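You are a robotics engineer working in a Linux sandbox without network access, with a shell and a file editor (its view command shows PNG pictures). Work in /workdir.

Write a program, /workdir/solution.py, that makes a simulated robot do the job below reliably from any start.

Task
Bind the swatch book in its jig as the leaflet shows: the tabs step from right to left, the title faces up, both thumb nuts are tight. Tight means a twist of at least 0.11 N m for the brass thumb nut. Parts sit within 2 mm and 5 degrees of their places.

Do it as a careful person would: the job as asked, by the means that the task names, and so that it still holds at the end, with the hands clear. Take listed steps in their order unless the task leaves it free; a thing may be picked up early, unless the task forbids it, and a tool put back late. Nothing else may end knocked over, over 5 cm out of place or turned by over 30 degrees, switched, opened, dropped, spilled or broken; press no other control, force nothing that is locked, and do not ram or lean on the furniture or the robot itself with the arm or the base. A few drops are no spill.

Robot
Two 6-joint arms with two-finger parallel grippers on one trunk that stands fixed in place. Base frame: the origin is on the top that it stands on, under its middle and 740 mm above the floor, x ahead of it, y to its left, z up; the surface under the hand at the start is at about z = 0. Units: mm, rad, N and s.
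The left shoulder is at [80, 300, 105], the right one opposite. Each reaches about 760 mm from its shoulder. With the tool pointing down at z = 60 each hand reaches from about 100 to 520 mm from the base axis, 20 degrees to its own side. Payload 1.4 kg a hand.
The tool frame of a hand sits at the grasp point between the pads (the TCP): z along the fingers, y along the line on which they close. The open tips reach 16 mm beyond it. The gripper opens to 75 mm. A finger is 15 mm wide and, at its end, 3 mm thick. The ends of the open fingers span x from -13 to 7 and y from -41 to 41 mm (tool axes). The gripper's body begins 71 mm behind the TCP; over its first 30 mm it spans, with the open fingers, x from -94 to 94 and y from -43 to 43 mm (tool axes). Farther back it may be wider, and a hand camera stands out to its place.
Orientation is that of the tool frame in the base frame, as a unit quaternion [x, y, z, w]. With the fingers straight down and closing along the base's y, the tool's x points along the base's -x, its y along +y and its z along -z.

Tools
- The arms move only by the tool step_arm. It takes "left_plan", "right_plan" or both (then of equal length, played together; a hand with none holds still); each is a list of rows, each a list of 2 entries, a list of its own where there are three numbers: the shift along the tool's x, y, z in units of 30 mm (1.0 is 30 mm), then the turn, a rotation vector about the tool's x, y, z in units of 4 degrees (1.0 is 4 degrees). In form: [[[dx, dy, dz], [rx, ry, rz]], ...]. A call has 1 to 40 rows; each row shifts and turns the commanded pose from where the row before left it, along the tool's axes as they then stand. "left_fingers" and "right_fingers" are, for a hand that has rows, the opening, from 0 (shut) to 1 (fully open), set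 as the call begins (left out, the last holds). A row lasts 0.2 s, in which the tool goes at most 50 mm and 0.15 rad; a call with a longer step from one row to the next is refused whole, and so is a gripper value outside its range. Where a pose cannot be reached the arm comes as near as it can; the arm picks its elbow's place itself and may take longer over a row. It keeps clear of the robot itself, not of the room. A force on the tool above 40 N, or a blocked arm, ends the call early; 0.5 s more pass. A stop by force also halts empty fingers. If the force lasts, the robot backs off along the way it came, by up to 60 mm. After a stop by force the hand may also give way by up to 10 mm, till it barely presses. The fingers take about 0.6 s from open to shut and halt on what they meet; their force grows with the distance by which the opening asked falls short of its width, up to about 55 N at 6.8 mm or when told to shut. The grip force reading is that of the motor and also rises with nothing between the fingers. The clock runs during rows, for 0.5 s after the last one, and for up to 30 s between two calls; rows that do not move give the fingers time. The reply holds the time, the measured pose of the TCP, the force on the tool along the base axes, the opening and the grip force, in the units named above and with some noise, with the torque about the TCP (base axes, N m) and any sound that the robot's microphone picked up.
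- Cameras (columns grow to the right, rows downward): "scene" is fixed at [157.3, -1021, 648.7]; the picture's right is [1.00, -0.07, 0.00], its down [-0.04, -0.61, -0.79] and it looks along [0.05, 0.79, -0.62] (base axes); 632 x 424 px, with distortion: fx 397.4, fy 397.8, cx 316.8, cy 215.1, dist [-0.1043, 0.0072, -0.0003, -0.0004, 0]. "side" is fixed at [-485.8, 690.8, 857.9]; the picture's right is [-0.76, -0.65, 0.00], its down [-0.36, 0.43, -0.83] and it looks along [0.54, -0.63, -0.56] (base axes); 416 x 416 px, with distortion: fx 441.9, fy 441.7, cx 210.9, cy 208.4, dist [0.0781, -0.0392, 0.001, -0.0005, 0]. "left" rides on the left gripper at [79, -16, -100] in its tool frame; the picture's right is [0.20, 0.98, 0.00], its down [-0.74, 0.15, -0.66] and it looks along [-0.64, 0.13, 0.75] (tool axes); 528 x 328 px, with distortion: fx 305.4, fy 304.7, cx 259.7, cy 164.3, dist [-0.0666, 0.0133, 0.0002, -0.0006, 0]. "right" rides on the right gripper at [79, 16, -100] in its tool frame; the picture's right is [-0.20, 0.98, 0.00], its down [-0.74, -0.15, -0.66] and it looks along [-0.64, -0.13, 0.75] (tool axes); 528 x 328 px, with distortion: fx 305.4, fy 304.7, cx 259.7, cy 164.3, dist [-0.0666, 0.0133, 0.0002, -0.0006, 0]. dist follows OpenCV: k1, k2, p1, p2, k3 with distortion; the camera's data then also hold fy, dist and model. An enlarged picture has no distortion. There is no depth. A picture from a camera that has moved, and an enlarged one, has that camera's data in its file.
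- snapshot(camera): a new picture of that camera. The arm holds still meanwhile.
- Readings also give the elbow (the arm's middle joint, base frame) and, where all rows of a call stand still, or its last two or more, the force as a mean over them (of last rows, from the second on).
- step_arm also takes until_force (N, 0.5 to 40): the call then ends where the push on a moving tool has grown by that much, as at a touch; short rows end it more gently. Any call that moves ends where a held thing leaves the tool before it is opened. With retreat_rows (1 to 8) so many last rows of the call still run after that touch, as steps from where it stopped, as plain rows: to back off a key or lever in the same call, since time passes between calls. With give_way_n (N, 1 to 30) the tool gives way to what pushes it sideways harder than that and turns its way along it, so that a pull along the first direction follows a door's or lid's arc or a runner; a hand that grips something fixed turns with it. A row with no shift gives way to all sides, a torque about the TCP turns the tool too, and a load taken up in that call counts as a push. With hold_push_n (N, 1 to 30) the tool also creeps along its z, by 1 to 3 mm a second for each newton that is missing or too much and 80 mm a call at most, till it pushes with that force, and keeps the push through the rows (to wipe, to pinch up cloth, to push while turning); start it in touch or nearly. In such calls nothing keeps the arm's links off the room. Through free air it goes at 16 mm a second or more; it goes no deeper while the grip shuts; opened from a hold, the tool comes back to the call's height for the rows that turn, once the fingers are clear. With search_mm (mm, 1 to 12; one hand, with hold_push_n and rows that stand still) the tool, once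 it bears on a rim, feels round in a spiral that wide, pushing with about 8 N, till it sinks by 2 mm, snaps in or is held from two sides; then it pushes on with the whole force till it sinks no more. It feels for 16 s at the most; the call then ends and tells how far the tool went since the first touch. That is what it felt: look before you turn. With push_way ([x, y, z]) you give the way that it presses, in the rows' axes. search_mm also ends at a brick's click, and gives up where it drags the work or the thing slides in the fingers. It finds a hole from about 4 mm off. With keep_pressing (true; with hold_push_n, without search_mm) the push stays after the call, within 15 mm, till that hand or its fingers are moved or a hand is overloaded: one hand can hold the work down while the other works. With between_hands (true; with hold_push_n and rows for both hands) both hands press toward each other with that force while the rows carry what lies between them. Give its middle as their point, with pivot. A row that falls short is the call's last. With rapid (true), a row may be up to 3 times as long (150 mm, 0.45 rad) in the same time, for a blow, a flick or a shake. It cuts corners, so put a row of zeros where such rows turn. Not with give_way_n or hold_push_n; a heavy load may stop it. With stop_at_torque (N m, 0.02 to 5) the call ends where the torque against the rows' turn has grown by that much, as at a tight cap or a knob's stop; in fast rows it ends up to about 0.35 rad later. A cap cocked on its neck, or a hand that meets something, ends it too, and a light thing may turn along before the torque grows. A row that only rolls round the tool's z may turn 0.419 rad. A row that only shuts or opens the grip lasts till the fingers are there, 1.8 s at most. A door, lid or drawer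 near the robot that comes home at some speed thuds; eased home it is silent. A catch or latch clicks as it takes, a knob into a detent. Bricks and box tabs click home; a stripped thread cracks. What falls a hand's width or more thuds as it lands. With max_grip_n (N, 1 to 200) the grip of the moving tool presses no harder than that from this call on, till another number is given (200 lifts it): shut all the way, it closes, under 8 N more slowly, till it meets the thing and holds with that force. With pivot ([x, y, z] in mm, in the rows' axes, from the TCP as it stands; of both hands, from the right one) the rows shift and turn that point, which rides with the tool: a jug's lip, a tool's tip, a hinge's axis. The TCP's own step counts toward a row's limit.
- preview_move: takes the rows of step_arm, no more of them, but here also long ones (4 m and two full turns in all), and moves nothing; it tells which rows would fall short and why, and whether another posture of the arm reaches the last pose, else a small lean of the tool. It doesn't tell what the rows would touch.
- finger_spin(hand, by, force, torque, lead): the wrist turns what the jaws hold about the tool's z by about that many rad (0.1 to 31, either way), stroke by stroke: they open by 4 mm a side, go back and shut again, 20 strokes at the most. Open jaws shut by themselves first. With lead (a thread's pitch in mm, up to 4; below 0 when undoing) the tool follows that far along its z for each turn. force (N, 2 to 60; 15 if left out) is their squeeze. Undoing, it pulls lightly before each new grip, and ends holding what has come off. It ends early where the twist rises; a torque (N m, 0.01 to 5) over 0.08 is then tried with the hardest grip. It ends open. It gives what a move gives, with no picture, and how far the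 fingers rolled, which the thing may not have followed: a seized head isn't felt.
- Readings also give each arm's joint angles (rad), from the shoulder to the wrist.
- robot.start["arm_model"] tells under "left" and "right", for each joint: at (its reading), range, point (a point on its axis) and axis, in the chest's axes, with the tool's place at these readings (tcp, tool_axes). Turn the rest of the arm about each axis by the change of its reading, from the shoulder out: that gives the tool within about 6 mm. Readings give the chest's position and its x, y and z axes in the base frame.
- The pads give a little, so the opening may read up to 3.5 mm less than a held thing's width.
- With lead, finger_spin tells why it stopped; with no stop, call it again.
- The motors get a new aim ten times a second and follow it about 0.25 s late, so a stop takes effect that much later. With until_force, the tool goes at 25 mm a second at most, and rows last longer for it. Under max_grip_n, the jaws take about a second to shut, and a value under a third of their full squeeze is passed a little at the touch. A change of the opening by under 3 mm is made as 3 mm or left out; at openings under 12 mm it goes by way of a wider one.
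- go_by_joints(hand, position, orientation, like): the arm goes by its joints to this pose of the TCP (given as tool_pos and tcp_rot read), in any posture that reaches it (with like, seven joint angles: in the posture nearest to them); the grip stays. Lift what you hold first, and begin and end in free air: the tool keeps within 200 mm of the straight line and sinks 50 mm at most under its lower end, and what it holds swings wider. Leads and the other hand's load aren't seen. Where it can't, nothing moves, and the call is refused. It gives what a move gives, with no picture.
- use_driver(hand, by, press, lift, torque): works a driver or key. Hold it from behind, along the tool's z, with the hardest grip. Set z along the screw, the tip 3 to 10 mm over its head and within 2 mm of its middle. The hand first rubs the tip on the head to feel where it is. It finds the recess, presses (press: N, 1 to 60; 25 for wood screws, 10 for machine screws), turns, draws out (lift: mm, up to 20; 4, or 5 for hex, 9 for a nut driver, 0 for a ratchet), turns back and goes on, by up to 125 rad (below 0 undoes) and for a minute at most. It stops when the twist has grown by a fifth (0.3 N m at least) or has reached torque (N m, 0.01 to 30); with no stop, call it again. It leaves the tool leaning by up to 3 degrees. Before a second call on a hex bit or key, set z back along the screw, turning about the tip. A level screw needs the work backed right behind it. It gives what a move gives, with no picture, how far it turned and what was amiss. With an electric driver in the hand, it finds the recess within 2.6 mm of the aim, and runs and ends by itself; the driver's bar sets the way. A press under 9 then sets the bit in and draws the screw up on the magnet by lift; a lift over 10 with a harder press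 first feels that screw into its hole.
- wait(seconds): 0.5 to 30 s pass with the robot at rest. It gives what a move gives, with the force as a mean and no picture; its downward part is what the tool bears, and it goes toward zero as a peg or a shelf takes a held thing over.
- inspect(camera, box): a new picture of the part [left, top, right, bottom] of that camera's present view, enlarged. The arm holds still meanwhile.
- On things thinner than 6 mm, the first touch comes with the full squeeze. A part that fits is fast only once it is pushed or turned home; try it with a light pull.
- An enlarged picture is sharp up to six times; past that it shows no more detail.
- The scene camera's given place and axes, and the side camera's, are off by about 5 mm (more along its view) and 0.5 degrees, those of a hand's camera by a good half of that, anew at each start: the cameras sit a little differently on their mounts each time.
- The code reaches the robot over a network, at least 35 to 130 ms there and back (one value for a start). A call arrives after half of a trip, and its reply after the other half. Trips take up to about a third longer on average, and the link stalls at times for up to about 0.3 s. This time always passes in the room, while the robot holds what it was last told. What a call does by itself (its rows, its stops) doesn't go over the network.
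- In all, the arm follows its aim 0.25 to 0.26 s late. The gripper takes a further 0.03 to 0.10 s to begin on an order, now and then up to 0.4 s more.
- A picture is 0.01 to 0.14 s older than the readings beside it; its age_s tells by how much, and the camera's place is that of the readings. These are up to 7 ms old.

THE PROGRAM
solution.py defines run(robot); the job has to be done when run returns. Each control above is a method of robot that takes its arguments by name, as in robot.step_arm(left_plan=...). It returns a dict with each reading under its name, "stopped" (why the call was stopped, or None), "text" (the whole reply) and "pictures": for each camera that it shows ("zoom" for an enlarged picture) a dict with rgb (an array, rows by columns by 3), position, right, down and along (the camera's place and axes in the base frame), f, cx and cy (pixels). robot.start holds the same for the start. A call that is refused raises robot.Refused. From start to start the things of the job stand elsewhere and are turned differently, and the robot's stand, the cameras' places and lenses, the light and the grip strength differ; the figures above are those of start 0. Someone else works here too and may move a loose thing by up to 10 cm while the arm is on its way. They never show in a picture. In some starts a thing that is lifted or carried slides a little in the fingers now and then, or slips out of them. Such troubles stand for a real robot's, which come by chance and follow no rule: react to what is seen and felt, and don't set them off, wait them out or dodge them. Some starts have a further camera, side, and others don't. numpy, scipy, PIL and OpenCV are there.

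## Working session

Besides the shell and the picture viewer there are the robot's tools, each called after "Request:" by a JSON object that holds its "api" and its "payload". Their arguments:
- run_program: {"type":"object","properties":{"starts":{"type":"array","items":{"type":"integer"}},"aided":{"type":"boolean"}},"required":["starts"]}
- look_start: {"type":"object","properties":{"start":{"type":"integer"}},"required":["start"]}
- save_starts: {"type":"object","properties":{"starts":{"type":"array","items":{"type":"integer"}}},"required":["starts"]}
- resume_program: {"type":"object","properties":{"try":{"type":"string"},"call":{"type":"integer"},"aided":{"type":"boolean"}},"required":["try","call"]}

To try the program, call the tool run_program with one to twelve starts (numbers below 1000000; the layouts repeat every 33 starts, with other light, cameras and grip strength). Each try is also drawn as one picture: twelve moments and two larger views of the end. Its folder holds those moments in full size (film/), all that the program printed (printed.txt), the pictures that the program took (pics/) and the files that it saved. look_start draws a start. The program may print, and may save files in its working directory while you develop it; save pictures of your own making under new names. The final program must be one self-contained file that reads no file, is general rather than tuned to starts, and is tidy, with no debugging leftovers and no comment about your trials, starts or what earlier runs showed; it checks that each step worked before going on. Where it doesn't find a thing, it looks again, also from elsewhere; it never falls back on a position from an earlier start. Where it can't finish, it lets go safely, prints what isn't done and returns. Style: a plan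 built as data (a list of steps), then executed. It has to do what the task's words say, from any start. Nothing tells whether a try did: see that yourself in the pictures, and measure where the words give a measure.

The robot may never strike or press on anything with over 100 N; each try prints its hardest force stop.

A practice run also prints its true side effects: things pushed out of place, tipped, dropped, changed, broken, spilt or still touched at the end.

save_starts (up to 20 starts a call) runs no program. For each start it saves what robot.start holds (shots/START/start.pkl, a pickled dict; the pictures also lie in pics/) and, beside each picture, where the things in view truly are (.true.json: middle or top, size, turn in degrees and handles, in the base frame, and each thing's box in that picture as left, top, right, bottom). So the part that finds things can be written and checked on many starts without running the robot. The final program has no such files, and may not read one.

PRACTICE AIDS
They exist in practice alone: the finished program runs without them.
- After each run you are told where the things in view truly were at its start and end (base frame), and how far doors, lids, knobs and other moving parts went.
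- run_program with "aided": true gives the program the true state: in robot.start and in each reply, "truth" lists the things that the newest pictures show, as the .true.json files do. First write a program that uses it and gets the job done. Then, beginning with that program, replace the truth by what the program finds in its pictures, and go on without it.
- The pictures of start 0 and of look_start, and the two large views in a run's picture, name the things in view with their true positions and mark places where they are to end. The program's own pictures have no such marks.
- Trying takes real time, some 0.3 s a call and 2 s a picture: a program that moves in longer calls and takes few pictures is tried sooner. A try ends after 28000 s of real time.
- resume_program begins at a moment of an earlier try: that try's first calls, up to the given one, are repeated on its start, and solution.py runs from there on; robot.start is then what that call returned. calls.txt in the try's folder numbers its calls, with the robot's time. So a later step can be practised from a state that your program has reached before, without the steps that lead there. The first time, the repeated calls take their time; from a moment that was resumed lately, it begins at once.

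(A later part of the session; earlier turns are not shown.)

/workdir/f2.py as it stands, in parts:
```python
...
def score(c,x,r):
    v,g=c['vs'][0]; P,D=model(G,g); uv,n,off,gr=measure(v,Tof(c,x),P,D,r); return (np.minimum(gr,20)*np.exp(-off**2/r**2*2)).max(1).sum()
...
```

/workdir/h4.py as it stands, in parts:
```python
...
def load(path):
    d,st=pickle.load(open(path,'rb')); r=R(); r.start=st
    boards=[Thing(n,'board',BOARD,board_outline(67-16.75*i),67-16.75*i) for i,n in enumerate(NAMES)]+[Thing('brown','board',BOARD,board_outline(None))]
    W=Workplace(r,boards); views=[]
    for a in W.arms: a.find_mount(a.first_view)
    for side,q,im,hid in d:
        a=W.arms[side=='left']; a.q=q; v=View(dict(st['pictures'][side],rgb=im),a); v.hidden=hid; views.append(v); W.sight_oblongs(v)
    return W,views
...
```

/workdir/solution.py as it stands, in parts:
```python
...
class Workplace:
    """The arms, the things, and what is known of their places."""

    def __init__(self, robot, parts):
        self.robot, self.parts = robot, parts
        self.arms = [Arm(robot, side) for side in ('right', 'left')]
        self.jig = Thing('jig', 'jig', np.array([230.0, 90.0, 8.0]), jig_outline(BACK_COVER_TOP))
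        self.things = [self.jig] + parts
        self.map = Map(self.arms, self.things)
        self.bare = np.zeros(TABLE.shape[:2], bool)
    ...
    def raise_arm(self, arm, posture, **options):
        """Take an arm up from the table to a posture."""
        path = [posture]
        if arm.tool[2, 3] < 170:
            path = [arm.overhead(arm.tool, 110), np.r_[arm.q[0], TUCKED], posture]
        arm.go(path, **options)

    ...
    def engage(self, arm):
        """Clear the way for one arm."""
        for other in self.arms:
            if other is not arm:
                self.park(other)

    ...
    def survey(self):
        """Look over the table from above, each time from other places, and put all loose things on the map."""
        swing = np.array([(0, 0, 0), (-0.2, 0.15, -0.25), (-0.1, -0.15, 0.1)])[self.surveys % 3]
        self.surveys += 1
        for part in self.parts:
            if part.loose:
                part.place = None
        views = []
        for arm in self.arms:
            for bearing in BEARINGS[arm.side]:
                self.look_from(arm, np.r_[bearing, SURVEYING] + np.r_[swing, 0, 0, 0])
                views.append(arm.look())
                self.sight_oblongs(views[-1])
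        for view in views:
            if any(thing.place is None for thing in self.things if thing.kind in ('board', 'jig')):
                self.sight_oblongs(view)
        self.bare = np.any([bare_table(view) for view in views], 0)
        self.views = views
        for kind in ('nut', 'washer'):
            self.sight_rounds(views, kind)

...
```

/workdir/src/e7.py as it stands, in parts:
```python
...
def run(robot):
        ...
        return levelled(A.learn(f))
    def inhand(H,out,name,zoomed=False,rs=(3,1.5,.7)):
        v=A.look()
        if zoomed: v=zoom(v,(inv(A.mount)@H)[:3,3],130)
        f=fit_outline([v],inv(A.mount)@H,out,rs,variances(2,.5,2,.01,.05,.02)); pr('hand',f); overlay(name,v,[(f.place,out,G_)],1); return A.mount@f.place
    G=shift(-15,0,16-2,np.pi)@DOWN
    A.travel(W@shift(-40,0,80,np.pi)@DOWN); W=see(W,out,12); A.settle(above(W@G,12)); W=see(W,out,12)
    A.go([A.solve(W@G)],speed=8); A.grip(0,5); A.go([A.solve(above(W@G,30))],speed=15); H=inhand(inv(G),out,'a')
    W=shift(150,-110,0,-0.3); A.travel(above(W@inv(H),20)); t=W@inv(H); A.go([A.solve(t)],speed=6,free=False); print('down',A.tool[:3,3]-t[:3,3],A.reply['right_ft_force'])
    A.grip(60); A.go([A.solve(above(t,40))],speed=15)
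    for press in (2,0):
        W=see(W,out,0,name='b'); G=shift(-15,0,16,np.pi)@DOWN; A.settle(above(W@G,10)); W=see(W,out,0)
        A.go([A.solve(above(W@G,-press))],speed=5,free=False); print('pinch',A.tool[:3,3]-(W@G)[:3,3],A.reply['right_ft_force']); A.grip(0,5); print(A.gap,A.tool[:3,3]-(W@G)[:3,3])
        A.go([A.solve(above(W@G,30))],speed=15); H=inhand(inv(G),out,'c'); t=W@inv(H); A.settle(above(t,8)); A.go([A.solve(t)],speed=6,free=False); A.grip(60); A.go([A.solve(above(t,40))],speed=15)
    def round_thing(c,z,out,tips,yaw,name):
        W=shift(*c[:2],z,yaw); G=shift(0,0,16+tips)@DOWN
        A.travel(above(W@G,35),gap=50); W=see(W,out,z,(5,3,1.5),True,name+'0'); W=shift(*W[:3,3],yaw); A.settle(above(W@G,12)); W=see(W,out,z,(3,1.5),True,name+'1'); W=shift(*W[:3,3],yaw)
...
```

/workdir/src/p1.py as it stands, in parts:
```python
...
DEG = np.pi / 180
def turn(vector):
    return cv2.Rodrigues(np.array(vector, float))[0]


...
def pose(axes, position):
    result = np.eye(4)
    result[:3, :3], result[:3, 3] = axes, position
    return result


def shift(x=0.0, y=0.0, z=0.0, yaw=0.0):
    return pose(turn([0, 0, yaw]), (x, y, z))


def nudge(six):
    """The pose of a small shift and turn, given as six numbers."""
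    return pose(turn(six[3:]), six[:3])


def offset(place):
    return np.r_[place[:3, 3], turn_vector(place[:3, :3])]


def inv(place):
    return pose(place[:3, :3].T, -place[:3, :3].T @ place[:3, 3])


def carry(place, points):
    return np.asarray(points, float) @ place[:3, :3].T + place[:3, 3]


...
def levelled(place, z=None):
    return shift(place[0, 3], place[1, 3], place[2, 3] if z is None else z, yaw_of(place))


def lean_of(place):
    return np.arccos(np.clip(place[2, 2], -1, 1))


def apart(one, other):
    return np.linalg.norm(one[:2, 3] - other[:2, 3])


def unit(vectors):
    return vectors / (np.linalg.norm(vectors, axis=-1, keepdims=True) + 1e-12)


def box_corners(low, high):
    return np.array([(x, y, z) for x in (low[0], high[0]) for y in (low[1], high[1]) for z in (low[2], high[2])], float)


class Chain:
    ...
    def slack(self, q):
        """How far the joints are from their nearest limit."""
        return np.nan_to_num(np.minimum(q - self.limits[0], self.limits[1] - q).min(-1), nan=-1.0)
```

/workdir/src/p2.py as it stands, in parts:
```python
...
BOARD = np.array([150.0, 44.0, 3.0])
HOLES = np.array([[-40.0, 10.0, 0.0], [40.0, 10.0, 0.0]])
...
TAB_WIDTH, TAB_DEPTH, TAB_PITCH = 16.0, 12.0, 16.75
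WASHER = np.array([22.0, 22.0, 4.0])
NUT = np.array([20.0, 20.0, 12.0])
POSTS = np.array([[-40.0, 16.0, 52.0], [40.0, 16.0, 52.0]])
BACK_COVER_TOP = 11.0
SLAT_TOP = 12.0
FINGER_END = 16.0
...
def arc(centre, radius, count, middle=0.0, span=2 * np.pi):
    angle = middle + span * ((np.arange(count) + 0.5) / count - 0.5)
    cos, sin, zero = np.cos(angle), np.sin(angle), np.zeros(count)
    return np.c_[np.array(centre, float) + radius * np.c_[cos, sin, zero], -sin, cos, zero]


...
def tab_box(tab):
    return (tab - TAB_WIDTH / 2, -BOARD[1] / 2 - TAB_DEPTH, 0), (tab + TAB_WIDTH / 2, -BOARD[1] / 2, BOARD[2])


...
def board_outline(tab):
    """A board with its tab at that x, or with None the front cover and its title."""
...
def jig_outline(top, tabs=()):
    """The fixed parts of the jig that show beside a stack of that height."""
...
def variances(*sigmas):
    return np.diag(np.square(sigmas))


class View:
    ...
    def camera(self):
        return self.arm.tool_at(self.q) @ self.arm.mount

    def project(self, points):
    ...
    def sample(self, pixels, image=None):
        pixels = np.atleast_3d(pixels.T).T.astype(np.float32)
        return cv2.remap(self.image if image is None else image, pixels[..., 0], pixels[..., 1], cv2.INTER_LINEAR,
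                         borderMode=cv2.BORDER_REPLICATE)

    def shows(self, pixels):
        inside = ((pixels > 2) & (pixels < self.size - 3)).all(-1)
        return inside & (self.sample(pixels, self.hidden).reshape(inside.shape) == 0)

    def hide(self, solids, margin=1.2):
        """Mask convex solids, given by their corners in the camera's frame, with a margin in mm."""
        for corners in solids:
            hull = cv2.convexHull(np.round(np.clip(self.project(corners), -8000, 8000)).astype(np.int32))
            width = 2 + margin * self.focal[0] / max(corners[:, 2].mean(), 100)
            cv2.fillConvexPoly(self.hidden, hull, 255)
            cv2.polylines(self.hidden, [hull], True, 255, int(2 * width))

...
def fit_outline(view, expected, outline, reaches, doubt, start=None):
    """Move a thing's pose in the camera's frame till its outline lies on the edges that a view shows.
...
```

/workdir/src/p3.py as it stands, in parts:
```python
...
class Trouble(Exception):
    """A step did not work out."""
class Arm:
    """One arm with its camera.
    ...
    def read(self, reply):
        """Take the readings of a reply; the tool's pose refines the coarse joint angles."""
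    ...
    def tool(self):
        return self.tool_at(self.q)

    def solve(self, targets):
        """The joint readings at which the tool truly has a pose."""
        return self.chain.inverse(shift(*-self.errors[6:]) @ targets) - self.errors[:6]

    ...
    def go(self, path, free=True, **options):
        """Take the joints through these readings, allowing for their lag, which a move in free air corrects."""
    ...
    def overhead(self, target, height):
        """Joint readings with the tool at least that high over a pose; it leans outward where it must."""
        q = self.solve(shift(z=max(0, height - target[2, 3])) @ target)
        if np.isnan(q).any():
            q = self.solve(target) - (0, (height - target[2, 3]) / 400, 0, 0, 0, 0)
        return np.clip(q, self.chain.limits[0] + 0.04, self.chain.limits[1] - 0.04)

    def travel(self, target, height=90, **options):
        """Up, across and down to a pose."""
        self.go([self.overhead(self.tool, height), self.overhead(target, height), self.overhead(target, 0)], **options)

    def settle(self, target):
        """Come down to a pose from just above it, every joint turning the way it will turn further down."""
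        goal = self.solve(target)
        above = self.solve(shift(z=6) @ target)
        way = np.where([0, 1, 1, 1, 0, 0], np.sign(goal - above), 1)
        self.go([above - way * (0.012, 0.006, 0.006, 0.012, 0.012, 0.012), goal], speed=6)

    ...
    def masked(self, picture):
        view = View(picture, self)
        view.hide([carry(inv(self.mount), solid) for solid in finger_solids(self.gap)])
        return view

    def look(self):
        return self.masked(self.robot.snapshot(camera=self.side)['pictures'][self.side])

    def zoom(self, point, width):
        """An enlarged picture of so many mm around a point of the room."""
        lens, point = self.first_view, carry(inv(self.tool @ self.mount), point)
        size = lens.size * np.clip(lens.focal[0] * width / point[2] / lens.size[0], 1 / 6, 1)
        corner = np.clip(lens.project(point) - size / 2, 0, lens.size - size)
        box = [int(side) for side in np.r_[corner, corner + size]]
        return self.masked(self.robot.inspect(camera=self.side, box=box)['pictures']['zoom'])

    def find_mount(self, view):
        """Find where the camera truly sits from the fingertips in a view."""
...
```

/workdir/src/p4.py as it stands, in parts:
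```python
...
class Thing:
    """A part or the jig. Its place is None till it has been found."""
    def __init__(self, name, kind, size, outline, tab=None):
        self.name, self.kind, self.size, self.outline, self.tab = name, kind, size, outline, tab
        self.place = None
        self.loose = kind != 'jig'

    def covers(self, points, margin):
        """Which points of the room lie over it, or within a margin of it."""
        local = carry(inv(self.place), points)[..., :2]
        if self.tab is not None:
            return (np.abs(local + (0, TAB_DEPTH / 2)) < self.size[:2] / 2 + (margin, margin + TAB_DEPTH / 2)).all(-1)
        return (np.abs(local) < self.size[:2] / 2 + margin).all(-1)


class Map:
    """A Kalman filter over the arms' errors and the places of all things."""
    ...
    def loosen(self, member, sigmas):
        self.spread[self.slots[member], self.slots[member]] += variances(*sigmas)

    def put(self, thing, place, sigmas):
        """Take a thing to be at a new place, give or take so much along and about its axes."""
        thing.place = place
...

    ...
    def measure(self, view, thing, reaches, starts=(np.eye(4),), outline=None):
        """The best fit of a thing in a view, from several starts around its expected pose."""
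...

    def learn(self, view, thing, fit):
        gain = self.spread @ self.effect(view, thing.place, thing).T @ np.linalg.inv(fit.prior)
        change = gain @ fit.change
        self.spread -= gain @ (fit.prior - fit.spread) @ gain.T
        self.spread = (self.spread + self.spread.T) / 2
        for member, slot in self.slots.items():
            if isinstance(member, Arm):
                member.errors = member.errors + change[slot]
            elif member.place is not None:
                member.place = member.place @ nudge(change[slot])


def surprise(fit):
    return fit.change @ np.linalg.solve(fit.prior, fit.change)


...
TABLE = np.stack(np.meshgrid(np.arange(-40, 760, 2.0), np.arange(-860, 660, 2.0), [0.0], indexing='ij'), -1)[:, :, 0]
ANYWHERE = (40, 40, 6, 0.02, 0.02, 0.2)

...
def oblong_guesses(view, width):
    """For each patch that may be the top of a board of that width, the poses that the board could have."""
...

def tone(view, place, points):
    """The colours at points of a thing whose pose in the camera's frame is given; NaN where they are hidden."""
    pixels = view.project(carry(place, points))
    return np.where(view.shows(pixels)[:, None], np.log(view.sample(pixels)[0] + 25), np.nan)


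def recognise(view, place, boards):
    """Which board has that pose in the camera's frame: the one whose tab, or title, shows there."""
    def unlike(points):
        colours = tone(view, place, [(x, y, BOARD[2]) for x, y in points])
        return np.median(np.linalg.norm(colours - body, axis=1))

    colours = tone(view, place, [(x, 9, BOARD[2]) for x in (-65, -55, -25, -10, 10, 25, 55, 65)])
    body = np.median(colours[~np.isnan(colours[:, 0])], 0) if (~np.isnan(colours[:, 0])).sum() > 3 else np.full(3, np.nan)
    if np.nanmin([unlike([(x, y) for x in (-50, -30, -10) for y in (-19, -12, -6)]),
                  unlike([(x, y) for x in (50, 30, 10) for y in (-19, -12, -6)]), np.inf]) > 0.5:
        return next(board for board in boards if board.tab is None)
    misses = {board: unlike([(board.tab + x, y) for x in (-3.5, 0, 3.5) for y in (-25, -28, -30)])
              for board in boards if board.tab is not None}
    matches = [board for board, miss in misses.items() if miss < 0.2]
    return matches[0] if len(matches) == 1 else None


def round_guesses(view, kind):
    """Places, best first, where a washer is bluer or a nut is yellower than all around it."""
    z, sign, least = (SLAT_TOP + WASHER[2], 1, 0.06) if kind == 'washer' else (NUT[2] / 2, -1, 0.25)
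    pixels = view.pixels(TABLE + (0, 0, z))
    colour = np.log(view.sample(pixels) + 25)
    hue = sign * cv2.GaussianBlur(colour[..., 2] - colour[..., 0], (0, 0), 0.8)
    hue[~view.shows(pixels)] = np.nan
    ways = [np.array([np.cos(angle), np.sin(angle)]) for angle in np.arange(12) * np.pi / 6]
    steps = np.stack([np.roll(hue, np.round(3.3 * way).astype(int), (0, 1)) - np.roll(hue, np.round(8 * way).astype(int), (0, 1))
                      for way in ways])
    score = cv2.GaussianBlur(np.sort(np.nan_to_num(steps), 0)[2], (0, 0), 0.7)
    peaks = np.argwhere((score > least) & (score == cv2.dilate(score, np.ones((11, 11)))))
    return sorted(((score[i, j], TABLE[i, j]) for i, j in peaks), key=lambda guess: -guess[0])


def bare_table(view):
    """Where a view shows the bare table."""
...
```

```bash
cd /workdir; python3 - <<'E'
s=open('src/p4.py').read()
a=s.index("    def learn(self"); b=s.index("def surprise")
s=s[:a]+'''    def correct(self, effect, doubt, change, spread=0.0):
        gain = self.spread @ effect.T @ np.linalg.inv(doubt)
        self.spread -= gain @ (doubt - spread) @ gain.T
        self.spread = (self.spread + self.spread.T) / 2
        change = gain @ change
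        for member, slot in self.slots.items():
            if isinstance(member, Arm):
                member.errors = member.errors + change[slot]
            elif member.place is not None:
                member.place = member.place @ nudge(change[slot])

    def learn(self, view, thing, fit):
        self.correct(self.effect(view, thing.place, thing), fit.prior, fit.change, fit.spread)
        if thing.loose:
            self.level(thing)

    def level(self, thing):
        """Take a thing to lie flat, and on the table or on the slats, as far as it seems to."""
        effect = np.eye(len(self.spread))[self.slots[thing]][2:5]
        doubt = effect @ self.spread @ effect.T + variances(0.2, 0.002, 0.002)
        misses = [offset(inv(thing.place) @ levelled(thing.place, z))[2:5] for z in (0, SLAT_TOP)]
        misses = [miss for miss in misses if miss @ np.linalg.solve(doubt + variances(0.8, 0.015, 0.015), miss) < 14]
        if misses:
            sure = slice(len(misses) - 1, 3)
            self.correct(effect[sure], doubt[sure, sure], misses[0][sure])


'''+s[b:]
s=s.replace("ANYWHERE = (40, 40, 6, 0.02, 0.02, 0.2)","ANYWHERE = (40, 40, 8, 0.08, 0.08, 0.2)")
a=s.index("def recognise"); b=s.index("def round_guesses")
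s=s[:a]+'''def recognise(view, place, boards):
    """Which board has that pose in the camera's frame: the one whose tab, or title, shows there."""
    def tone(xs, ys):
        pixels = view.project(carry(place, [(x, y, BOARD[2]) for x in xs for y in ys]))
        shown = view.shows(pixels)
        return np.median(np.log(view.sample(pixels[shown])[0] + 25), 0) if shown.mean() > 0.5 else np.full(3, np.nan)

    body = tone((-65, -55, -25, -10, 10, 25, 55, 65), [9])
    if np.linalg.norm(tone(range(-50, 51, 10), (-19, -12, -6)) - body) > 0.5:
        return next(board for board in boards if board.tab is None)
    matches = [board for board in boards if board.tab is not None
               and np.linalg.norm(tone(board.tab + np.array((-3.5, 0, 3.5)), (-25, -28, -30)) - body) < 0.2]
    return matches[0] if len(matches) == 1 else None


'''+s[b:]
a=s.index("def tone(view"); b=s.index("def recognise")
s=s[:a]+s[b:]
s=s.replace('''"""Places, best first, where a washer is bluer or a nut is yellower than all around it."""''','''"""Places for a washer, which is bluer than all around it, or for a nut, which is yellower."""''')
s=s.replace('''    z, sign, least = (SLAT_TOP + WASHER[2], 1, 0.06) if kind == 'washer' else (NUT[2] / 2, -1, 0.25)
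    pixels = view.pixels(TABLE + (0, 0, z))
''','''    z, sign, least = (SLAT_TOP, 1, 0.05) if kind == 'washer' else (0, -1, 0.18)
    pixels = view.pixels(TABLE + (0, 0, z + 5))
''')
s=s.replace('''    return sorted(((score[i, j], TABLE[i, j]) for i, j in peaks), key=lambda guess: -guess[0])
''','''    return [shift(*TABLE[i, j, :2], z) for i, j in peaks]
''')
s=s.replace('''    def covers(self, points, margin):
        """Which points of the room lie over it, or within a margin of it."""
        local = carry(inv(self.place), points)[..., :2]
        if self.tab is not None:
            return (np.abs(local + (0, TAB_DEPTH / 2)) < self.size[:2] / 2 + (margin, margin + TAB_DEPTH / 2)).all(-1)
        return (np.abs(local) < self.size[:2] / 2 + margin).all(-1)
''','''    def covers(self, points, margin=0):
        """Which points of the room lie over it, or within a margin of it."""
        return (np.abs(carry(inv(self.place), points)[..., :2]) < self.size[:2] / 2 + margin).all(-1)

    def solids(self):
        """Convex pieces that cover it."""
        if self.kind != 'board':
            return [np.vstack([arc((0, 0, z), self.size[0] / 2, 16)[:, :3] for z in (0, self.size[2])])]
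        body = box_corners(BOARD * (-0.5, -0.5, 0), BOARD * (0.5, 0.5, 1))
        return [body] if self.tab is None else [body, box_corners(*tab_box(self.tab))]
''')
s=s.replace('''        self.loose = kind != 'jig'
''','''        self.loose = kind != 'jig'
        self.round = kind in ('washer', 'nut')
''')
open('src/p4.py','w').write(s)
E
cat > src/p5.py <<'E'
# ---------------------------------------------------------------- the survey

def surveying(bearing, hand):
    """A posture in which the camera looks straight down from high up, clear of the fingers to one side."""
    return np.array([bearing, -0.1, 1.6, 1.5, 1.57 + 0.7 * hand, -1.57 * hand])


LOOKOUTS = {'right': [surveying(bearing, 1) for bearing in (-1.0, -0.6, -0.2, 0.2, 0.6, 1.0, 1.4)]
            + [surveying(bearing, -1) for bearing in (0.5, 0.15)],
            'left': [surveying(bearing, 1) for bearing in (-0.2, 0.2, 0.6, 1.0, 1.4)]
            + [surveying(bearing, -1) for bearing in (0.5, 0.15)]}
OTHER_LOOKOUTS = np.array([(0, 0, 0, 0, 0, 0), (-0.2, 0.15, -0.25, 0, 0, 0), (-0.1, -0.15, 0.1, 0, 0, 0)])
TUCKED = np.array([0.0, 1.55, 1.5, 1.57, 0.0])
PARKED = np.array([-0.7, -0.3, 1.9, 1.5, 1.57, 0.0])


def around(step):
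    return [shift(x, y) for x in (0, -step, step) for y in (0, -step, step)]


class Workplace:
    """The arms, the things, and what is known of their places."""

    def __init__(self, robot, parts):
        self.robot, self.parts = robot, parts
        self.arms = [Arm(robot, side) for side in ('right', 'left')]
        self.jig = Thing('jig', 'jig', np.array([230.0, 90.0, 8.0]), jig_outline(BACK_COVER_TOP))
        self.things = [self.jig] + parts
        self.map = Map(self.arms, self.things)
        self.bare = np.zeros(TABLE.shape[:2], bool)
        self.surveys = 0

    def raise_arm(self, arm, posture, **options):
        """Take an arm up from the table to a posture."""
        path = [posture]
        if arm.tool[2, 3] < 170:
            path = [arm.overhead(arm.tool, 110), np.r_[arm.q[0], TUCKED], posture]
        arm.go(path, **options)

    def park(self, arm):
        if not arm.parked:
            self.raise_arm(arm, PARKED)
            arm.parked = True

    def engage(self, arm):
        """Clear the way for one arm."""
        for other in self.arms:
            if other is not arm:
                self.park(other)

    def look_from(self, arm, posture):
        self.engage(arm)
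        self.raise_arm(arm, posture, gap=0)

    def survey(self):
        """Look over the table from above, each time from other places, and put all loose things on the map."""
        change = OTHER_LOOKOUTS[self.surveys % len(OTHER_LOOKOUTS)]
        self.surveys += 1
        for part in self.parts:
            if part.loose:
                part.place = None
        views = []
        for arm in self.arms:
            for posture in LOOKOUTS[arm.side]:
                self.look_from(arm, posture + change)
                views.append(arm.look())
                self.sight_oblongs(views[-1])
        for view in views:
            if any(thing.place is None and not thing.round for thing in self.things):
                self.sight_oblongs(view)
        self.bare = np.any([bare_table(view) for view in views], 0)
        self.views = views  # DEBUG
        for kind in ('nut', 'washer'):
            self.sight_rounds(views, [part for part in self.parts if part.kind == kind])

    def guess(self, view, place, outline, reaches, start=None):
        """Fit an outline about a place where nothing is on the map yet."""
        return fit_outline(view, inv(view.camera) @ place, outline, reaches,
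                           self.map.doubt(view, place) + variances(*ANYWHERE), start)

    def sight(self, view, thing, seen):
        """Correct the map by a thing's pose in the camera's frame, or put the thing there."""
        place = view.camera @ seen
        fit = None if thing.place is None else self.map.measure(view, thing, (2, 1), [inv(thing.place) @ place])
        if fit is None or fit.share < 0.7 or surprise(fit) > 40:
            place = levelled(place, SLAT_TOP if thing.kind in ('board', 'washer') else 0)
            check = self.guess(view, place, thing.outline, (2, 1), seen)
            if check.share < 0.75 or not (thing.loose or thing.place is None):
                return False
            self.map.put(thing, place, ANYWHERE if thing.loose else (40, 40, 0.1, 0.001, 0.001, 0.2))
            fit = self.map.measure(view, thing, (2, 1), [inv(place) @ view.camera @ check.place])
        self.map.learn(view, thing, fit)
        return True

    def sight_oblongs(self, view):
        """Find the jig and the loose boards that a view shows, and tell which."""
        boards = [part for part in self.parts if part.kind == 'board']
        seen = []
        for width, height, outline, least in ((56, 0, self.jig.outline, 150), (BOARD[1], SLAT_TOP, plain_outline, 80)):
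            for places in oblong_guesses(view, width):
                if any(thing.covers(places[0][:3, 3]) for thing in seen):
                    continue
                fit = max((self.guess(view, shift(z=height) @ place, outline, (8, 4, 2, 1)) for place in places),
                          key=lambda fit: fit.count)
                if fit.share > 0.78 and fit.count > least:
                    thing = recognise(view, fit.place, boards) if outline is plain_outline else self.jig
                    if thing and (thing.loose or thing is self.jig) and self.sight(view, thing, fit.place):
                        seen.append(thing)
        return seen

    def sight_rounds(self, views, parts):
        """Find those of the washers, or of the nuts, that have no place; an enlarged picture confirms each."""
        def is_known(view, place):
            point = view.pixels(place[:3, 3])
            return any(np.linalg.norm(view.pixels(part.place[:3, 3]) - point) < 16 * view.focal[0] / view.camera[2, 3]
                       for part in parts if part.place is not None)

        if all(part.place is not None for part in parts):
            return
        outline = parts[0].outline
        fits = [(view, self.guess(view, place, outline, (3, 1.5))) for view in views for place in round_guesses(view, parts[0].kind)]
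        for view, fit in sorted(fits, key=lambda pair: -pair[1].share * pair[1].count):
            wanted = next((part for part in parts if part.place is None), None)
            place = levelled(view.camera @ fit.place)
            if wanted and fit.share > 0.78 and not is_known(view, place):
                if np.abs(view.arm.q - view.q).max() > 0.01 or view.arm.parked:
                    self.look_from(view.arm, view.q)
                close = view.arm.zoom(place[:3, 3], 80)
                fit = max((self.guess(close, place @ start, outline, (3, 1.5, 0.7)) for start in around(4)), key=lambda fit: fit.count)
                dbg('round', wanted.name, place[:3, 3], fit.share, fit.count, (close.camera @ fit.place)[:3, 3])  # DEBUG
                if fit.share > 0.75 and -10 < (close.camera @ fit.place)[2, 3] < 25:
                    self.sight(close, wanted, fit.place)

    def track(self, view, thing, step, least):
        """Look for a thing within some steps of where the map has it, and correct the map if it is there."""
        fit = self.map.measure(view, thing, (step, step / 2, 0.7), around(step))
        good = fit.share > least and fit.count > 20 and surprise(fit) < 40
        dbg('  track', thing.name, fit.change * D6, '%.2f' % fit.share, fit.count, 's%.0f' % surprise(fit), 'sd', np.sqrt(np.diag(fit.prior))[:3], np.sqrt(np.diag(fit.spread))[:3], good)  # DEBUG
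        pic(thing.name, view, [(fit.place, thing.outline, G_ if good else R_)])  # DEBUG
        if good:
            self.map.learn(view, thing, fit)
        return good


E
cat > src/p6.py <<'E'
# ---------------------------------------------------------------- choosing arm, grip and way

Route = namedtuple('Route', 'arm grip spot')
FINGERS_DOWN = pose(np.diag([1.0, -1.0, -1.0]), (0, 0, FINGER_END))
RELAY_COST = 12.0


def grips_of(part):
    """Ways to hold a part with the fingertips level with its underside: the tool's pose in its frame, and a cost."""
    sites = [(0, 0, 0)]
    if part.kind == 'board':
        sites = [(x, yaw, abs(x * np.cos(yaw) - 14) / 30) for x in (-25, -13, 13, 25) for yaw in (0, np.pi)
                 if part.tab is None or abs(x - part.tab) > 22]
    return [(shift(x, 0, 6.5 * np.sin(tilt), yaw) @ pose(turn([0, tilt, 0]), (0, 0, 0)) @ FINGERS_DOWN, cost + 8 * tilt + 12 * tilt ** 2)
            for x, yaw, cost in sites for tilt in np.array([0, 8, 16, 24]) * DEG]


def stance(arm, part, places):
    """A part's poses as an arm is to take them: a round part counts as facing the arm's foot."""
    if not part.round:
        return places
    places = np.array(places)
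    x = unit(np.concatenate([arm.chain.foot - places[..., :2, 3], 0 * places[..., :1, 3]], -1))
    places[..., :3, :3] = np.stack([x, np.cross((0, 0, 1), x), x * 0 + (0, 0, 1)], -1)
    return places


def effort(arm, tools):
    """How awkward poses of the tool, and those a little higher, are for an arm; infinite if it cannot take them."""
    room = (np.linalg.norm(tools[..., :2, 3] - arm.chain.foot, axis=-1) - 120) / 200
    for rise in (0, 25):
        q = arm.solve(shift(z=rise) @ tools)
        room = np.minimum(room, np.minimum(arm.chain.slack(q), np.nan_to_num(q[..., 2] - 0.42)))
    return np.where(room > 0.06, 0.25 / np.maximum(room, 0.06), np.inf)


def free_spots(part, bare):
    """Poses on the bare table in which a part, and the fingers beside it, have room; and a cost for each."""
    clearance = 2 * cv2.distanceTransform(np.pad(bare, 1).astype(np.uint8), cv2.DIST_L2, 5)[1:-1, 1:-1]
    middles = TABLE[::8, ::8][(clearance[::8, ::8] > 46) & (np.abs(TABLE[::8, ::8, 1]) < 460) & (TABLE[::8, ::8, 0] > 60)]
    spots = np.array([shift(x, y, 0, yaw) for x, y, _ in middles
                      for yaw in ([0] if part.round else np.arange(0, 360, 15) * DEG)]).reshape(-1, 4, 4)
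    room = np.full(len(spots), 70.0)
    for along in [0] if part.round else (-48, -24, 0, 24, 48):
        cells = np.round(((spots @ (along, 0, 0, 1))[:, :2] - TABLE[0, 0, :2]) / 2).astype(int)
        room = np.minimum(room, clearance[tuple(np.clip(cells, 0, np.array(bare.shape) - 1).T)])
    return spots[room > 46], (70 - room[room > 46]) / 8


def plan_route(arms, part, goals, bare):
    """The arm and grip to pick a part with, and the spot to set it down at if that grip cannot take it to the goals."""
    holds = [(arm, grip, cost) for arm in arms for grip, cost in grips_of(part)]
    spots, spot_costs = free_spots(part, bare)

    def costs(places):
        return np.array([cost + effort(arm, stance(arm, part, places) @ grip) for arm, grip, cost in holds])

    upright = np.array([part.kind != 'nut' or grip[2, 2] < -0.999 for _, grip, _ in holds])
    direct = np.where(upright, costs(np.array(goals)).max(1), np.inf)
    at_spots, remaining = costs(spots), direct
    for _ in range(2):
        by_spots = at_spots + spot_costs + RELAY_COST + (at_spots + remaining[:, None]).min(0)
        remaining = np.minimum(direct, by_spots.min(1, initial=np.inf))
    total = costs(part.place[None])[:, 0] + remaining
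    best = total.argmin()
    if np.isinf(total[best]):
        raise Trouble(f'no arm can bring the {part.name} to the jig')
    return Route(*holds[best][:2], None if direct[best] <= remaining[best] else spots[by_spots[best].argmin()])


E
cat > src/p7.py <<'E'
# ---------------------------------------------------------------- handling the parts

POST_TOP = POSTS[0, 2]


class Binder(Workplace):
    """Brings the parts to the jig. While a part is in the hand, grip is the tool's pose in the part's frame."""

    def __init__(self, robot, parts):
        super().__init__(robot, parts)
        self.arm = self.part = self.grip = None
        self.stack = []

    def look_at(self, part, place):
        return self.arm.zoom(place[:3, 3], 62) if part.round else self.arm.look()

    def pick(self, part, route):
        arm = self.arm = route.arm
        self.engage(arm)

        def over(height):
            return shift(z=height) @ stance(arm, part, part.place) @ route.grip

        self.map.loosen(part, (1, 1, 0.1, 0.001, 0.001, 0.01))
        arm.travel(over(45), gap=part.size[1] + 18)
        view = arm.zoom(part.place[:3, 3], 90) if part.round else arm.look()
        if not self.track(view, part, 5, 0.75):
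            part.place = None
            if part.round:
                self.sight_rounds([arm.look()], [other for other in self.parts if other.kind == part.kind])
            else:
                self.sight_oblongs(view)
            raise Trouble(f'the {part.name} is not where it was')
        for _ in range(3):
            arm.settle(over(10))
            if not self.track(self.look_at(part, part.place), part, 2, 0.7):
                raise Trouble(f'the {part.name} is not clear to see')
            if apart(arm.tool, over(10)) < 1.5:
                break
        on_table = part.place[2, 3] < 3
        depth = {'board': 2.0 if on_table else 1.5, 'washer': 2.0 if on_table else -0.7, 'nut': -2.5}[part.kind]
        arm.go([arm.solve(over(-depth))], speed=5, free=False)
        dbg('  down', (inv(over(0)) @ arm.tool)[:3, 3], arm.reply[arm.side + '_ft_force'], part.place[:3, 3])  # DEBUG
        grip = inv(stance(arm, part, part.place)) @ arm.tool
        grip = pose(route.grip[:3, :3], grip[:3, 3] * (1, 0, 1))
        arm.grip(0, 5)
        dbg('  gap', arm.gap)  # DEBUG
        if abs(arm.gap - part.size[1] + 1.3) > 2.2:
            arm.grip(part.size[1] + 18)
            raise Trouble(f'the fingers missed the {part.name}')
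        self.part, self.grip = part, grip
        arm.go([arm.overhead(arm.tool, arm.tool[2, 3] + 25)], speed=12)

    @property
    def held(self):
        """The pose in the room of the part in the hand."""
        return self.arm.tool @ inv(self.grip)

    def check_hold(self):
        """See how the part sits in the fingers. Gives the view, with the part masked."""
        arm, part = self.arm, self.part
        if arm.gap < part.size[1] - 5:
            raise Trouble(f'the {part.name} has left the fingers')
        view = self.look_at(part, self.held)
        expected, doubt = inv(self.grip @ arm.mount), variances(2, 0.5, 1.5, 0.02, 0.06, 0.02)
        fit = fit_outline(view, expected, part.outline, (1.5, 0.7, 0.5), doubt)
        if fit.share < 0.8:
            starts = [expected @ nudge([x, 0, z, 0, tilt, 0]) for x in (-6, -3, 0, 3, 6) for z in (-2, 0, 2) for tilt in (-0.15, 0, 0.15)]
            fit = max((fit_outline(view, expected, part.outline, (3, 1.5, 0.7), 4 * doubt, start) for start in starts),
                      key=lambda fit: fit.count - 0.1 * surprise(fit))
        dbg('  hold', fit.change * D6, '%.2f' % fit.share, fit.count, arm.gap)  # DEBUG
        pic('hold', view, [(fit.place, part.outline, G_)])  # DEBUG
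        if fit.share < 0.65:
            raise Trouble(f'the {part.name} does not show in the fingers')
        self.grip = inv(arm.mount @ fit.place)
        return self.without_part(view)

    def without_part(self, view):
        view.hide([carry(inv(self.grip @ self.arm.mount), solid) for solid in self.part.solids()], 0.8)
        return view

    def let_go(self):
        """Open the fingers and lift them off the part, which stays where it is."""
        arm, part = self.arm, self.part
        self.map.put(part, self.held, (3, 3, 3, 0.04, 0.04, 0.04))
        arm.grip(part.size[1] + 10, 4)
        self.part = None
        arm.go([arm.overhead(arm.tool, arm.tool[2, 3] + 30)], speed=12)

    def set_down(self, spot):
        arm, part = self.arm, self.part
        self.check_hold()
        target = stance(arm, part, spot) @ self.grip
        arm.travel(shift(z=14) @ target)
        lowest = min(0, carry(self.grip, [(6, 0, FINGER_END), (-7, 0, FINGER_END)])[:, 2].min())
        arm.go([arm.solve(shift(z=-lowest - 2) @ target)], speed=4, free=False)
        dbg('  set', (inv(target) @ arm.tool)[:3, 3], arm.reply[arm.side + '_ft_force'])  # DEBUG
        self.let_go()
        self.map.put(part, levelled(part.place, 0), (4, 4, 0.3, 0.003, 0.003, 0.04))

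    def seat_pose(self, seat, height):
        """The tool's pose that holds the part over its seat, with its underside at that height."""
        return stance(self.arm, self.part, self.jig.place @ levelled(seat, height)) @ self.grip

    def misalignment(self, seat):
        """How far the holes of the part in the hand are from the axes of their posts."""
        holes = np.zeros((1, 3)) if self.part.round else HOLES
        return (carry(inv(self.jig.place) @ self.held, holes) - carry(seat, holes))[:, :2]

    def see_jig(self, step, least):
        view = self.check_hold()
        if self.part.round:
            return self.track(self.without_part(self.arm.look()), self.jig, step, least)
        return self.track(view, self.jig, step, least)

    def align(self, seat):
        """Hold the part just over the posts, in line with them."""
        arm = self.arm
        arm.travel(self.seat_pose(seat @ shift(y=0 if self.part.round else -28), POST_TOP + 14))
        if not self.see_jig(3, 0.7):
            self.map.loosen(arm, [0.008] * 6 + [2, 2, 2])
            if not self.see_jig(5, 0.7):
                raise Trouble('the jig is not clear to see')
        for count in range(12):
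            arm.settle(self.seat_pose(seat, POST_TOP + 3))
            allowed = 0.5 + 0.04 * count
            dbg('  settle', self.misalignment(seat).ravel(), self.held[2, 3])  # DEBUG
            if np.linalg.norm(self.misalignment(seat), axis=1).max() < allowed + 0.1:
                self.see_jig(1.5, 0.6)
                dbg('  seen', self.misalignment(seat).ravel(), self.held[2, 3])  # DEBUG
                if np.linalg.norm(self.misalignment(seat), axis=1).max() < allowed:
                    return

    def lower(self, by, speed):
        """Lower the part straight, and tell how far short of that it was stopped."""
        target = shift(z=-by) @ self.arm.tool
        self.arm.go([self.arm.solve(target)], speed=speed, free=False)
        dbg('  lower', by, self.arm.tool[:3, 3] - target[:3, 3], self.arm.reply[self.arm.side + '_ft_force'])  # DEBUG
        return self.arm.tool[2, 3] - target[2, 3]

    def thread(self, seat):
        """Bring a board or a washer down over the posts and leave it on the stack."""
        arm, part = self.arm, self.part
        for _ in range(5):
            self.align(seat)
            if self.lower(self.held[2, 3] - POST_TOP + 6, 3) < 2.5:
                self.check_hold()
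                if self.held[2, 3] < POST_TOP - 3 and lean_of(self.held) < 3 * DEG:
                    break
            arm.go([arm.solve(shift(z=14) @ arm.tool)], speed=6, free=False)
        else:
            raise Trouble(f'the {part.name} does not go over the posts')
        tips = min(0, carry(self.grip, [(6, 0, FINGER_END), (-7, 0, FINGER_END)])[:, 2].min())
        height = seat[2, 3] - tips + 1
        arm.go([arm.solve(self.seat_pose(seat, z)) for z in np.linspace(self.held[2, 3], height, 4)[1:]], speed=6, free=False)
        dbg('  rel', self.misalignment(seat).ravel(), self.held[2, 3] - height, arm.reply[arm.side + '_ft_force'])  # DEBUG
        if self.held[2, 3] > height + 4:
            raise Trouble(f'the {part.name} sticks on the posts')
        self.let_go()
        self.check_seated(part, seat)

    def check_seated(self, part, seat):
        part.loose = False
        self.map.put(part, self.jig.place @ seat, (1, 1, 1, 0.01, 0.01, 0.01))
        seen = self.track(self.look_at(part, part.place), part, 1.5, 0.6)
        dbg('  seated', seen, offset(inv(self.jig.place @ seat) @ part.place) * D6)  # DEBUG
        if part.kind == 'board':
            self.stack.append((part.tab, seat[2, 3]))
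            self.jig.outline = jig_outline(seat[2, 3] + BOARD[2], [entry for entry in self.stack if entry[0] is not None])

    def bring(self, step):
        """Get a part into the hand that can take it to its seat, by way of the table where that is needed."""
        part = step.part
        for _ in range(4):
            if part.place is None or self.jig.place is None:
                self.survey()
                if part.place is None or self.jig.place is None:
                    raise Trouble(f'the {part.name if part.place is None else "jig"} is not to be seen')
            bare = self.bare.copy()
            for other in self.things:
                if other.place is not None and other is not part:
                    bare &= ~other.covers(TABLE, 6)
            seat = self.jig.place @ step.seat
            route = plan_route(self.arms, part, [seat, levelled(seat, POST_TOP), levelled(seat @ shift(y=0 if part.round else -28), POST_TOP)], bare)
            dbg('route', part.name, offset(part.place) * D6, route.arm.side, offset(route.grip @ inv(FINGERS_DOWN)) * D6, None if route.spot is None else offset(route.spot)[[0, 1, 5]] * D6[[0, 1, 5]], 't', route.arm.reply['time_s'])  # DEBUG
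            self.pick(part, route)
            if route.spot is None:
                return
            self.set_down(route.spot)
        raise Trouble(f'the {part.name} cannot be brought to the jig')


E
cat > src/dbg.py <<'E'
import pickle, time
np.set_printoptions(precision=2,suppress=True,linewidth=200)
D6=np.array([1,1,1,1/DEG,1/DEG,1/DEG])
G_,R_=(0,255,0),(0,0,255)
LOG=open('log.txt','w'); NPIC=[0]
def dbg(*a):
    print(NPIC[0],*[round(float(x),2) if isinstance(x,(float,np.floating)) else x for x in a],file=LOG); LOG.flush()
def pic(name,view,items,s=1.5):
    im=cv2.resize(view.image[...,::-1].astype(np.uint8),None,fx=s,fy=s,interpolation=cv2.INTER_CUBIC)
    for place,outline,c in items:
        uv=view.project(carry(place,outline(inv(place)[:3,3])[:,:3]))
        for u in uv[view.shows(uv)]: cv2.circle(im,tuple(np.round(((u+.5)*s-.5)*16).astype(int)),14,c,-1,cv2.LINE_AA,4)
    cv2.imwrite('d%03d_%s.jpg'%(NPIC[0],name.replace(' ','')),im); NPIC[0]+=1
E
cat > src/e9.py <<'E'
Step = namedtuple('Step', 'part action seat')
NAMES='black purple blue teal green yellow orange red white'.split()
def run(robot):
    boards=[Thing(n,'board',BOARD,board_outline(67-16.75*i),67-16.75*i) for i,n in enumerate(NAMES)]+[Thing('brown','board',BOARD,board_outline(None))]
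    plan=[Step(b,'thread',shift(0,6,11+3*k)) for k,b in enumerate(boards)]
    plan+=[Step(Thing('washer%d'%k,'washer',WASHER,washer_outline),'thread',shift(*POSTS[k,:2],41)) for k in range(2)]
    plan+=[Step(Thing('nut%d'%k,'nut',NUT,nut_outline),'screw',shift(*POSTS[k,:2],45)) for k in range(2)]
    W=Binder(robot,[s.part for s in plan])
    dbg([a.find_mount(a.first_view) for a in W.arms])
    W.survey()
    dbg([t.name for t in W.things if t.place is None])
    pickle.dump(([(v.arm.side,v.q,v.image.astype(np.uint8),v.hidden) for v in W.views],robot.start),open('sv.pkl','wb'))
    for s in plan[:12]:
        W.bring(s); W.thread(s.seat)
E
cat > mk.sh <<'E'
cd /workdir/src; cat p1.py p2.py p3.py p4.py p5.py p6.py p7.py dbg.py $1 > ../solution.py; python3 -m py_compile ../solution.py
E
sh mk.sh e9.py
cat > h5.py <<'E'
from h4 import *
exec(open('src/p6.py').read())
for s in (2,4,20,27):
    W,views=load(f'runs/012_start{s}/sv.pkl'); bare=np.any([bare_table(v) for v in views],0); print(s)
    for k,b in enumerate(W.parts):
        if b.place is None: continue
        seat=W.jig.place@shift(0,6,11+3*k); t=time.time()
        try:
            r=plan_route(W.arms,b,[seat,levelled(seat,52),levelled(seat@shift(y=-28),52)],bare)
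            print('  ',b.name,b.place[:3,3],r.arm.side,offset(r.grip@inv(FINGERS_DOWN))[[0,3,4,5]],None if r.spot is None else offset(r.spot)[[0,1,5]],'%.1f'%(time.time()-t))
        except Trouble as e: print('  ',e)
E
python3 h5.py
```

```text
2
   black [ 227.7  -289.83    0.05] right [13.  0.  0.  0.] None 0.4
   purple [216.62 261.37  11.97] left [13.  0.  0.  0.] [408.    52.    -2.36] 0.4
   blue [ 414.87 -217.47    0.07] right [-13.     0.     0.     3.14] [376.    36.    -1.05] 0.2
   teal [396.53 284.53  11.9 ] left [-13.     0.     0.     3.14] None 0.2
   green [ 233.5  -199.81    8.76] right [25.  0.  0.  0.] None 0.2
   yellow [205.25 347.21  11.86] left [13.  0.  0.  0.] [408.    52.    -2.36] 0.2
   orange [ 408.16 -303.82   -0.03] right [13.    0.    0.    3.14] [ 504.   -428.      1.31] 0.2
   red [228.34 174.62  11.88] left [-13.     0.     0.     3.14] None 0.4
   white [ 220.77 -376.13    0.01] right [-13.     0.     0.     3.14] [ 504.   -428.      1.31] 0.4
   brown [384.81 370.66  11.89] left [-13.     0.     0.     3.14] None 0.4
4
   black [ 253.63 -520.61   11.88] right [13.  0.  0.  0.] None 1.0
   purple [180.31 100.06  12.05] right [13.  0.  0.  0.] None 1.0
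   blue [ 440.02 -449.5     0.14] right [-13.     0.     0.     3.14] None 0.6
   teal [345.81  28.01  11.98] right [-13.     0.     0.     3.14] None 0.6
   green [ 259.44 -434.85   11.16] right [25.  0.  0.  0.] None 0.6
   yellow [214.98 179.37  12.01] left [13.  0.  0.  0.] [ 120.   -124.     -2.88] 0.6
   orange [ 434.39 -536.68   -0.12] right [13.   -0.22  0.    3.13] None 0.6
   white [ 247.21 -607.17    9.51] right [-13.     0.     0.     3.14] None 1.0
   brown [380.63 106.55  11.98] left [-25.    -0.65   0.     3.07] None 1.0
20
   no arm can bring the black to the jig
   blue [ 603.6 -274.5   11.9] right [-25.    -0.65   0.     3.07] None 0.4
   teal [319.42 137.05  11.96] right [-25.    -0.22   0.     3.13] None 0.4
   green [ 483.12 -411.21   11.97] right [-25.     0.     0.     3.14] None 0.4
   yellow [125.77  83.31  12.07] right [13.  0.  0.  0.] None 0.4
   no arm can bring the orange to the jig
   red [239.27 -48.2   11.86] right [-13.     0.     0.     3.14] None 0.7
   no arm can bring the white to the jig
   brown [262.06 202.    11.95] right [-25.    -0.44   0.     3.11] None 0.8
27
   black [ 237.43 -276.99   11.98] right [13.  0.  0.  0.] None 0.3
   purple [263.57 345.16  11.98] left [13.  0.  0.  0.] [152.   132.    -2.36] 0.3
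   blue [ 412.26 -179.4    11.99] right [-13.     0.     0.     3.14] [152.   132.     0.79] 0.2
   teal [440.49 306.09  11.99] left [-13.     0.     0.     3.14] None 0.2
   green [ 232.21 -190.59   11.98] right [25.  0.  0.  0.] None 0.2
   yellow [282.6  429.4   11.98] left [13.  0.  0.  0.] [152.   132.    -2.36] 0.2
   orange [ 417.77 -266.09   11.96] right [13.    0.    0.    3.14] [ 520.   -444.     -2.09] 0.2
   red [245.05 260.26  11.94] left [-13.     0.     0.     3.14] None 0.2
   white [ 242.4  -362.98   12.01] right [-13.     0.     0.     3.14] [152.   132.     0.79] 0.3
   brown [459.13 390.48  11.88] left [-13.     0.     0.     3.14] None 0.2
```

```bash
cd /workdir; python3 - <<'E'
s=open('src/p4.py').read()
a=s.index("    def level(self"); b=s.index("def surprise")
s=s[:a]+'''    def level(self, thing):
        """Take a thing to lie flat on the slats or on the table, if it seems to; its usual support is the likelier."""
        effect = np.eye(len(self.spread))[self.slots[thing]][2:5]
        doubt = effect @ self.spread @ effect.T + variances(0.2, 0.002, 0.002)
        misses = [offset(inv(thing.place) @ levelled(thing.place, z))[2:5] for z in (thing.support, SLAT_TOP - thing.support)]
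        odds = [miss @ np.linalg.solve(doubt + variances(1.0, 0.02, 0.02), miss) for miss in misses] + np.array([0, 10])
        if odds.min() < 22:
            self.correct(effect, doubt, misses[odds.argmin()])


'''+s[b:]
s=s.replace('''        self.round = kind in ('washer', 'nut')
''','''        self.round = kind in ('washer', 'nut')
        self.support = SLAT_TOP if kind in ('board', 'washer') else 0.0
''')
open('src/p4.py','w').write(s)
s=open('src/p5.py').read()
s=s.replace("levelled(place, SLAT_TOP if thing.kind in ('board', 'washer') else 0)","levelled(place, thing.support)")
s=s.replace('''        self.bare = np.zeros(TABLE.shape[:2], bool)
''','''        self.bare = np.zeros(TABLE.shape[:2], bool)
        self.extent = [arm.chain.foot for arm in self.arms]
''')
s=s.replace('''            self.sight_rounds(views, [part for part in self.parts if part.kind == kind])
''','''            self.sight_rounds(views, [part for part in self.parts if part.kind == kind])
        for thing in self.things:
            if thing.place is not None:
                self.extent += list(carry(thing.place, box_corners(-thing.size / 2, thing.size / 2))[:, :2])

    def free_spots(self, part):
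        """Poses on the bare table, amid the work, in which a part and the fingers have room; and a cost for each."""
        bare = self.bare.copy()
        for other in self.things:
            if other.place is not None and other is not part:
                bare &= ~other.covers(TABLE, 6)
        clearance = 2 * cv2.distanceTransform(np.pad(bare, 1).astype(np.uint8), cv2.DIST_L2, 5)[1:-1, 1:-1]
        hull = cv2.convexHull(np.array(self.extent, np.float32))
        spots = np.array([shift(x, y, 0, yaw) for x, y, _ in TABLE[::7, ::7][clearance[::7, ::7] > 44]
                          if cv2.pointPolygonTest(hull, (x, y), True) > 45
                          for yaw in ([0] if part.round else np.arange(0, 360, 15) * DEG)]).reshape(-1, 4, 4)
        room = np.full(len(spots), 70.0)
        for along in [0] if part.round else (-48, -24, 0, 24, 48):
            cells = np.round(((spots @ (along, 0, 0, 1))[:, :2] - TABLE[0, 0, :2]) / 2).astype(int)
            room = np.minimum(room, clearance[tuple(np.clip(cells, 0, np.array(bare.shape) - 1).T)])
        return spots[room > 44], (70 - room[room > 44]) / 8
''')
open('src/p5.py','w').write(s)
s=open('src/p6.py').read()
a=s.index("def free_spots"); b=s.index("def plan_route")
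s=s[:a]+s[b:]
s=s.replace("def plan_route(arms, part, goals, bare):","def plan_route(arms, part, goals, spots, spot_costs):").replace("    spots, spot_costs = free_spots(part, bare)\n","")
open('src/p6.py','w').write(s)
s=open('src/p7.py').read()
a=s.index("            bare = self.bare.copy()"); b=s.index("            seat = self.jig.place @ step.seat")
s=s[:a]+s[b:]
s=s.replace("POST_TOP)], bare)","POST_TOP)], *self.free_spots(part))")
open('src/p7.py','w').write(s)
E
sed -i 's/for p in .12345.: exec(open(f.src\/p{p}.py.).read())/for p in "1234567": exec(open(f"src\/p{p}.py").read())\ndbg=pic=lambda *a:0\nD6=1;G_=R_=0/' h4.py
cat > h5.py <<'E'
from h4 import *
for s in (2,4,20,27):
    W,views=load(f'runs/012_start{s}/sv.pkl'); W.bare=np.any([bare_table(v) for v in views],0); print(s)
    for thing in W.things:
            if thing.place is not None:
                W.extent += list(carry(thing.place, box_corners(-thing.size / 2, thing.size / 2))[:, :2])
    for k,b in enumerate(W.parts):
        if b.place is None: continue
        seat=W.jig.place@shift(0,6,11+3*k); t=time.time()
        try:
            r=plan_route(W.arms,b,[seat,levelled(seat,52),levelled(seat@shift(y=-28),52)],*W.free_spots(b))
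            print('  ',b.name,b.place[:3,3].round(),r.arm.side,None if r.spot is None else offset(r.spot)[[0,1,5]],end='')
        except Trouble as e: print('  ',e,end='')
    print()
E
python3 h5.py; sh mk.sh e9.py
```

```text
2
   black [ 231. -289.   12.] right None   purple [220. 261.  12.] left [422.    50.     0.79]   blue [ 418. -216.   12.] right [394.    50.    -1.05]   teal [400. 285.  12.] left None   green [ 237. -203.   11.] right None   yellow [209. 347.  12.] left [422.    50.    -2.36]   orange [ 411. -303.   12.] right [408.     8.     2.62]   red [232. 175.  11.] left None   white [ 224. -375.   12.] right [394.    50.    -1.05]   brown [388. 371.  12.] left None
4
   black [ 251. -525.   12.] right None   purple [181.  96.  12.] right None   blue [ 439. -455.   12.] right None   teal [346.  24.  12.] right None   green [ 258. -440.   12.] right None   yellow [216. 175.  12.] left [ 128.   -132.      2.36]   orange [ 433. -541.   12.] right None   white [ 244. -612.   12.] right None   brown [381. 102.  12.] left None
20
   no arm can bring the black to the jig   blue [ 608. -271.   12.] right None   teal [318. 140.  12.] right None   green [ 487. -410.   12.] right None   yellow [125.  85.  12.] right None   no arm can bring the orange to the jig   red [239. -46.  12.] right None   no arm can bring the white to the jig   brown [260. 204.  12.] right None
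27
   black [ 237. -277.   12.] right None   purple [264. 345.  12.] left [128.   134.    -2.36]   blue [ 412. -179.   12.] right [128.   134.     0.79]   teal [440. 306.  12.] left None   green [ 232. -191.   12.] right None   yellow [283. 429.  12.] left [128.   134.    -2.36]   orange [ 418. -266.   12.] right [450.   -48.     2.36]   red [245. 260.  12.] left None   white [ 242. -363.   12.] right [128.   134.     0.79]   brown [459. 390.  12.] left None
```

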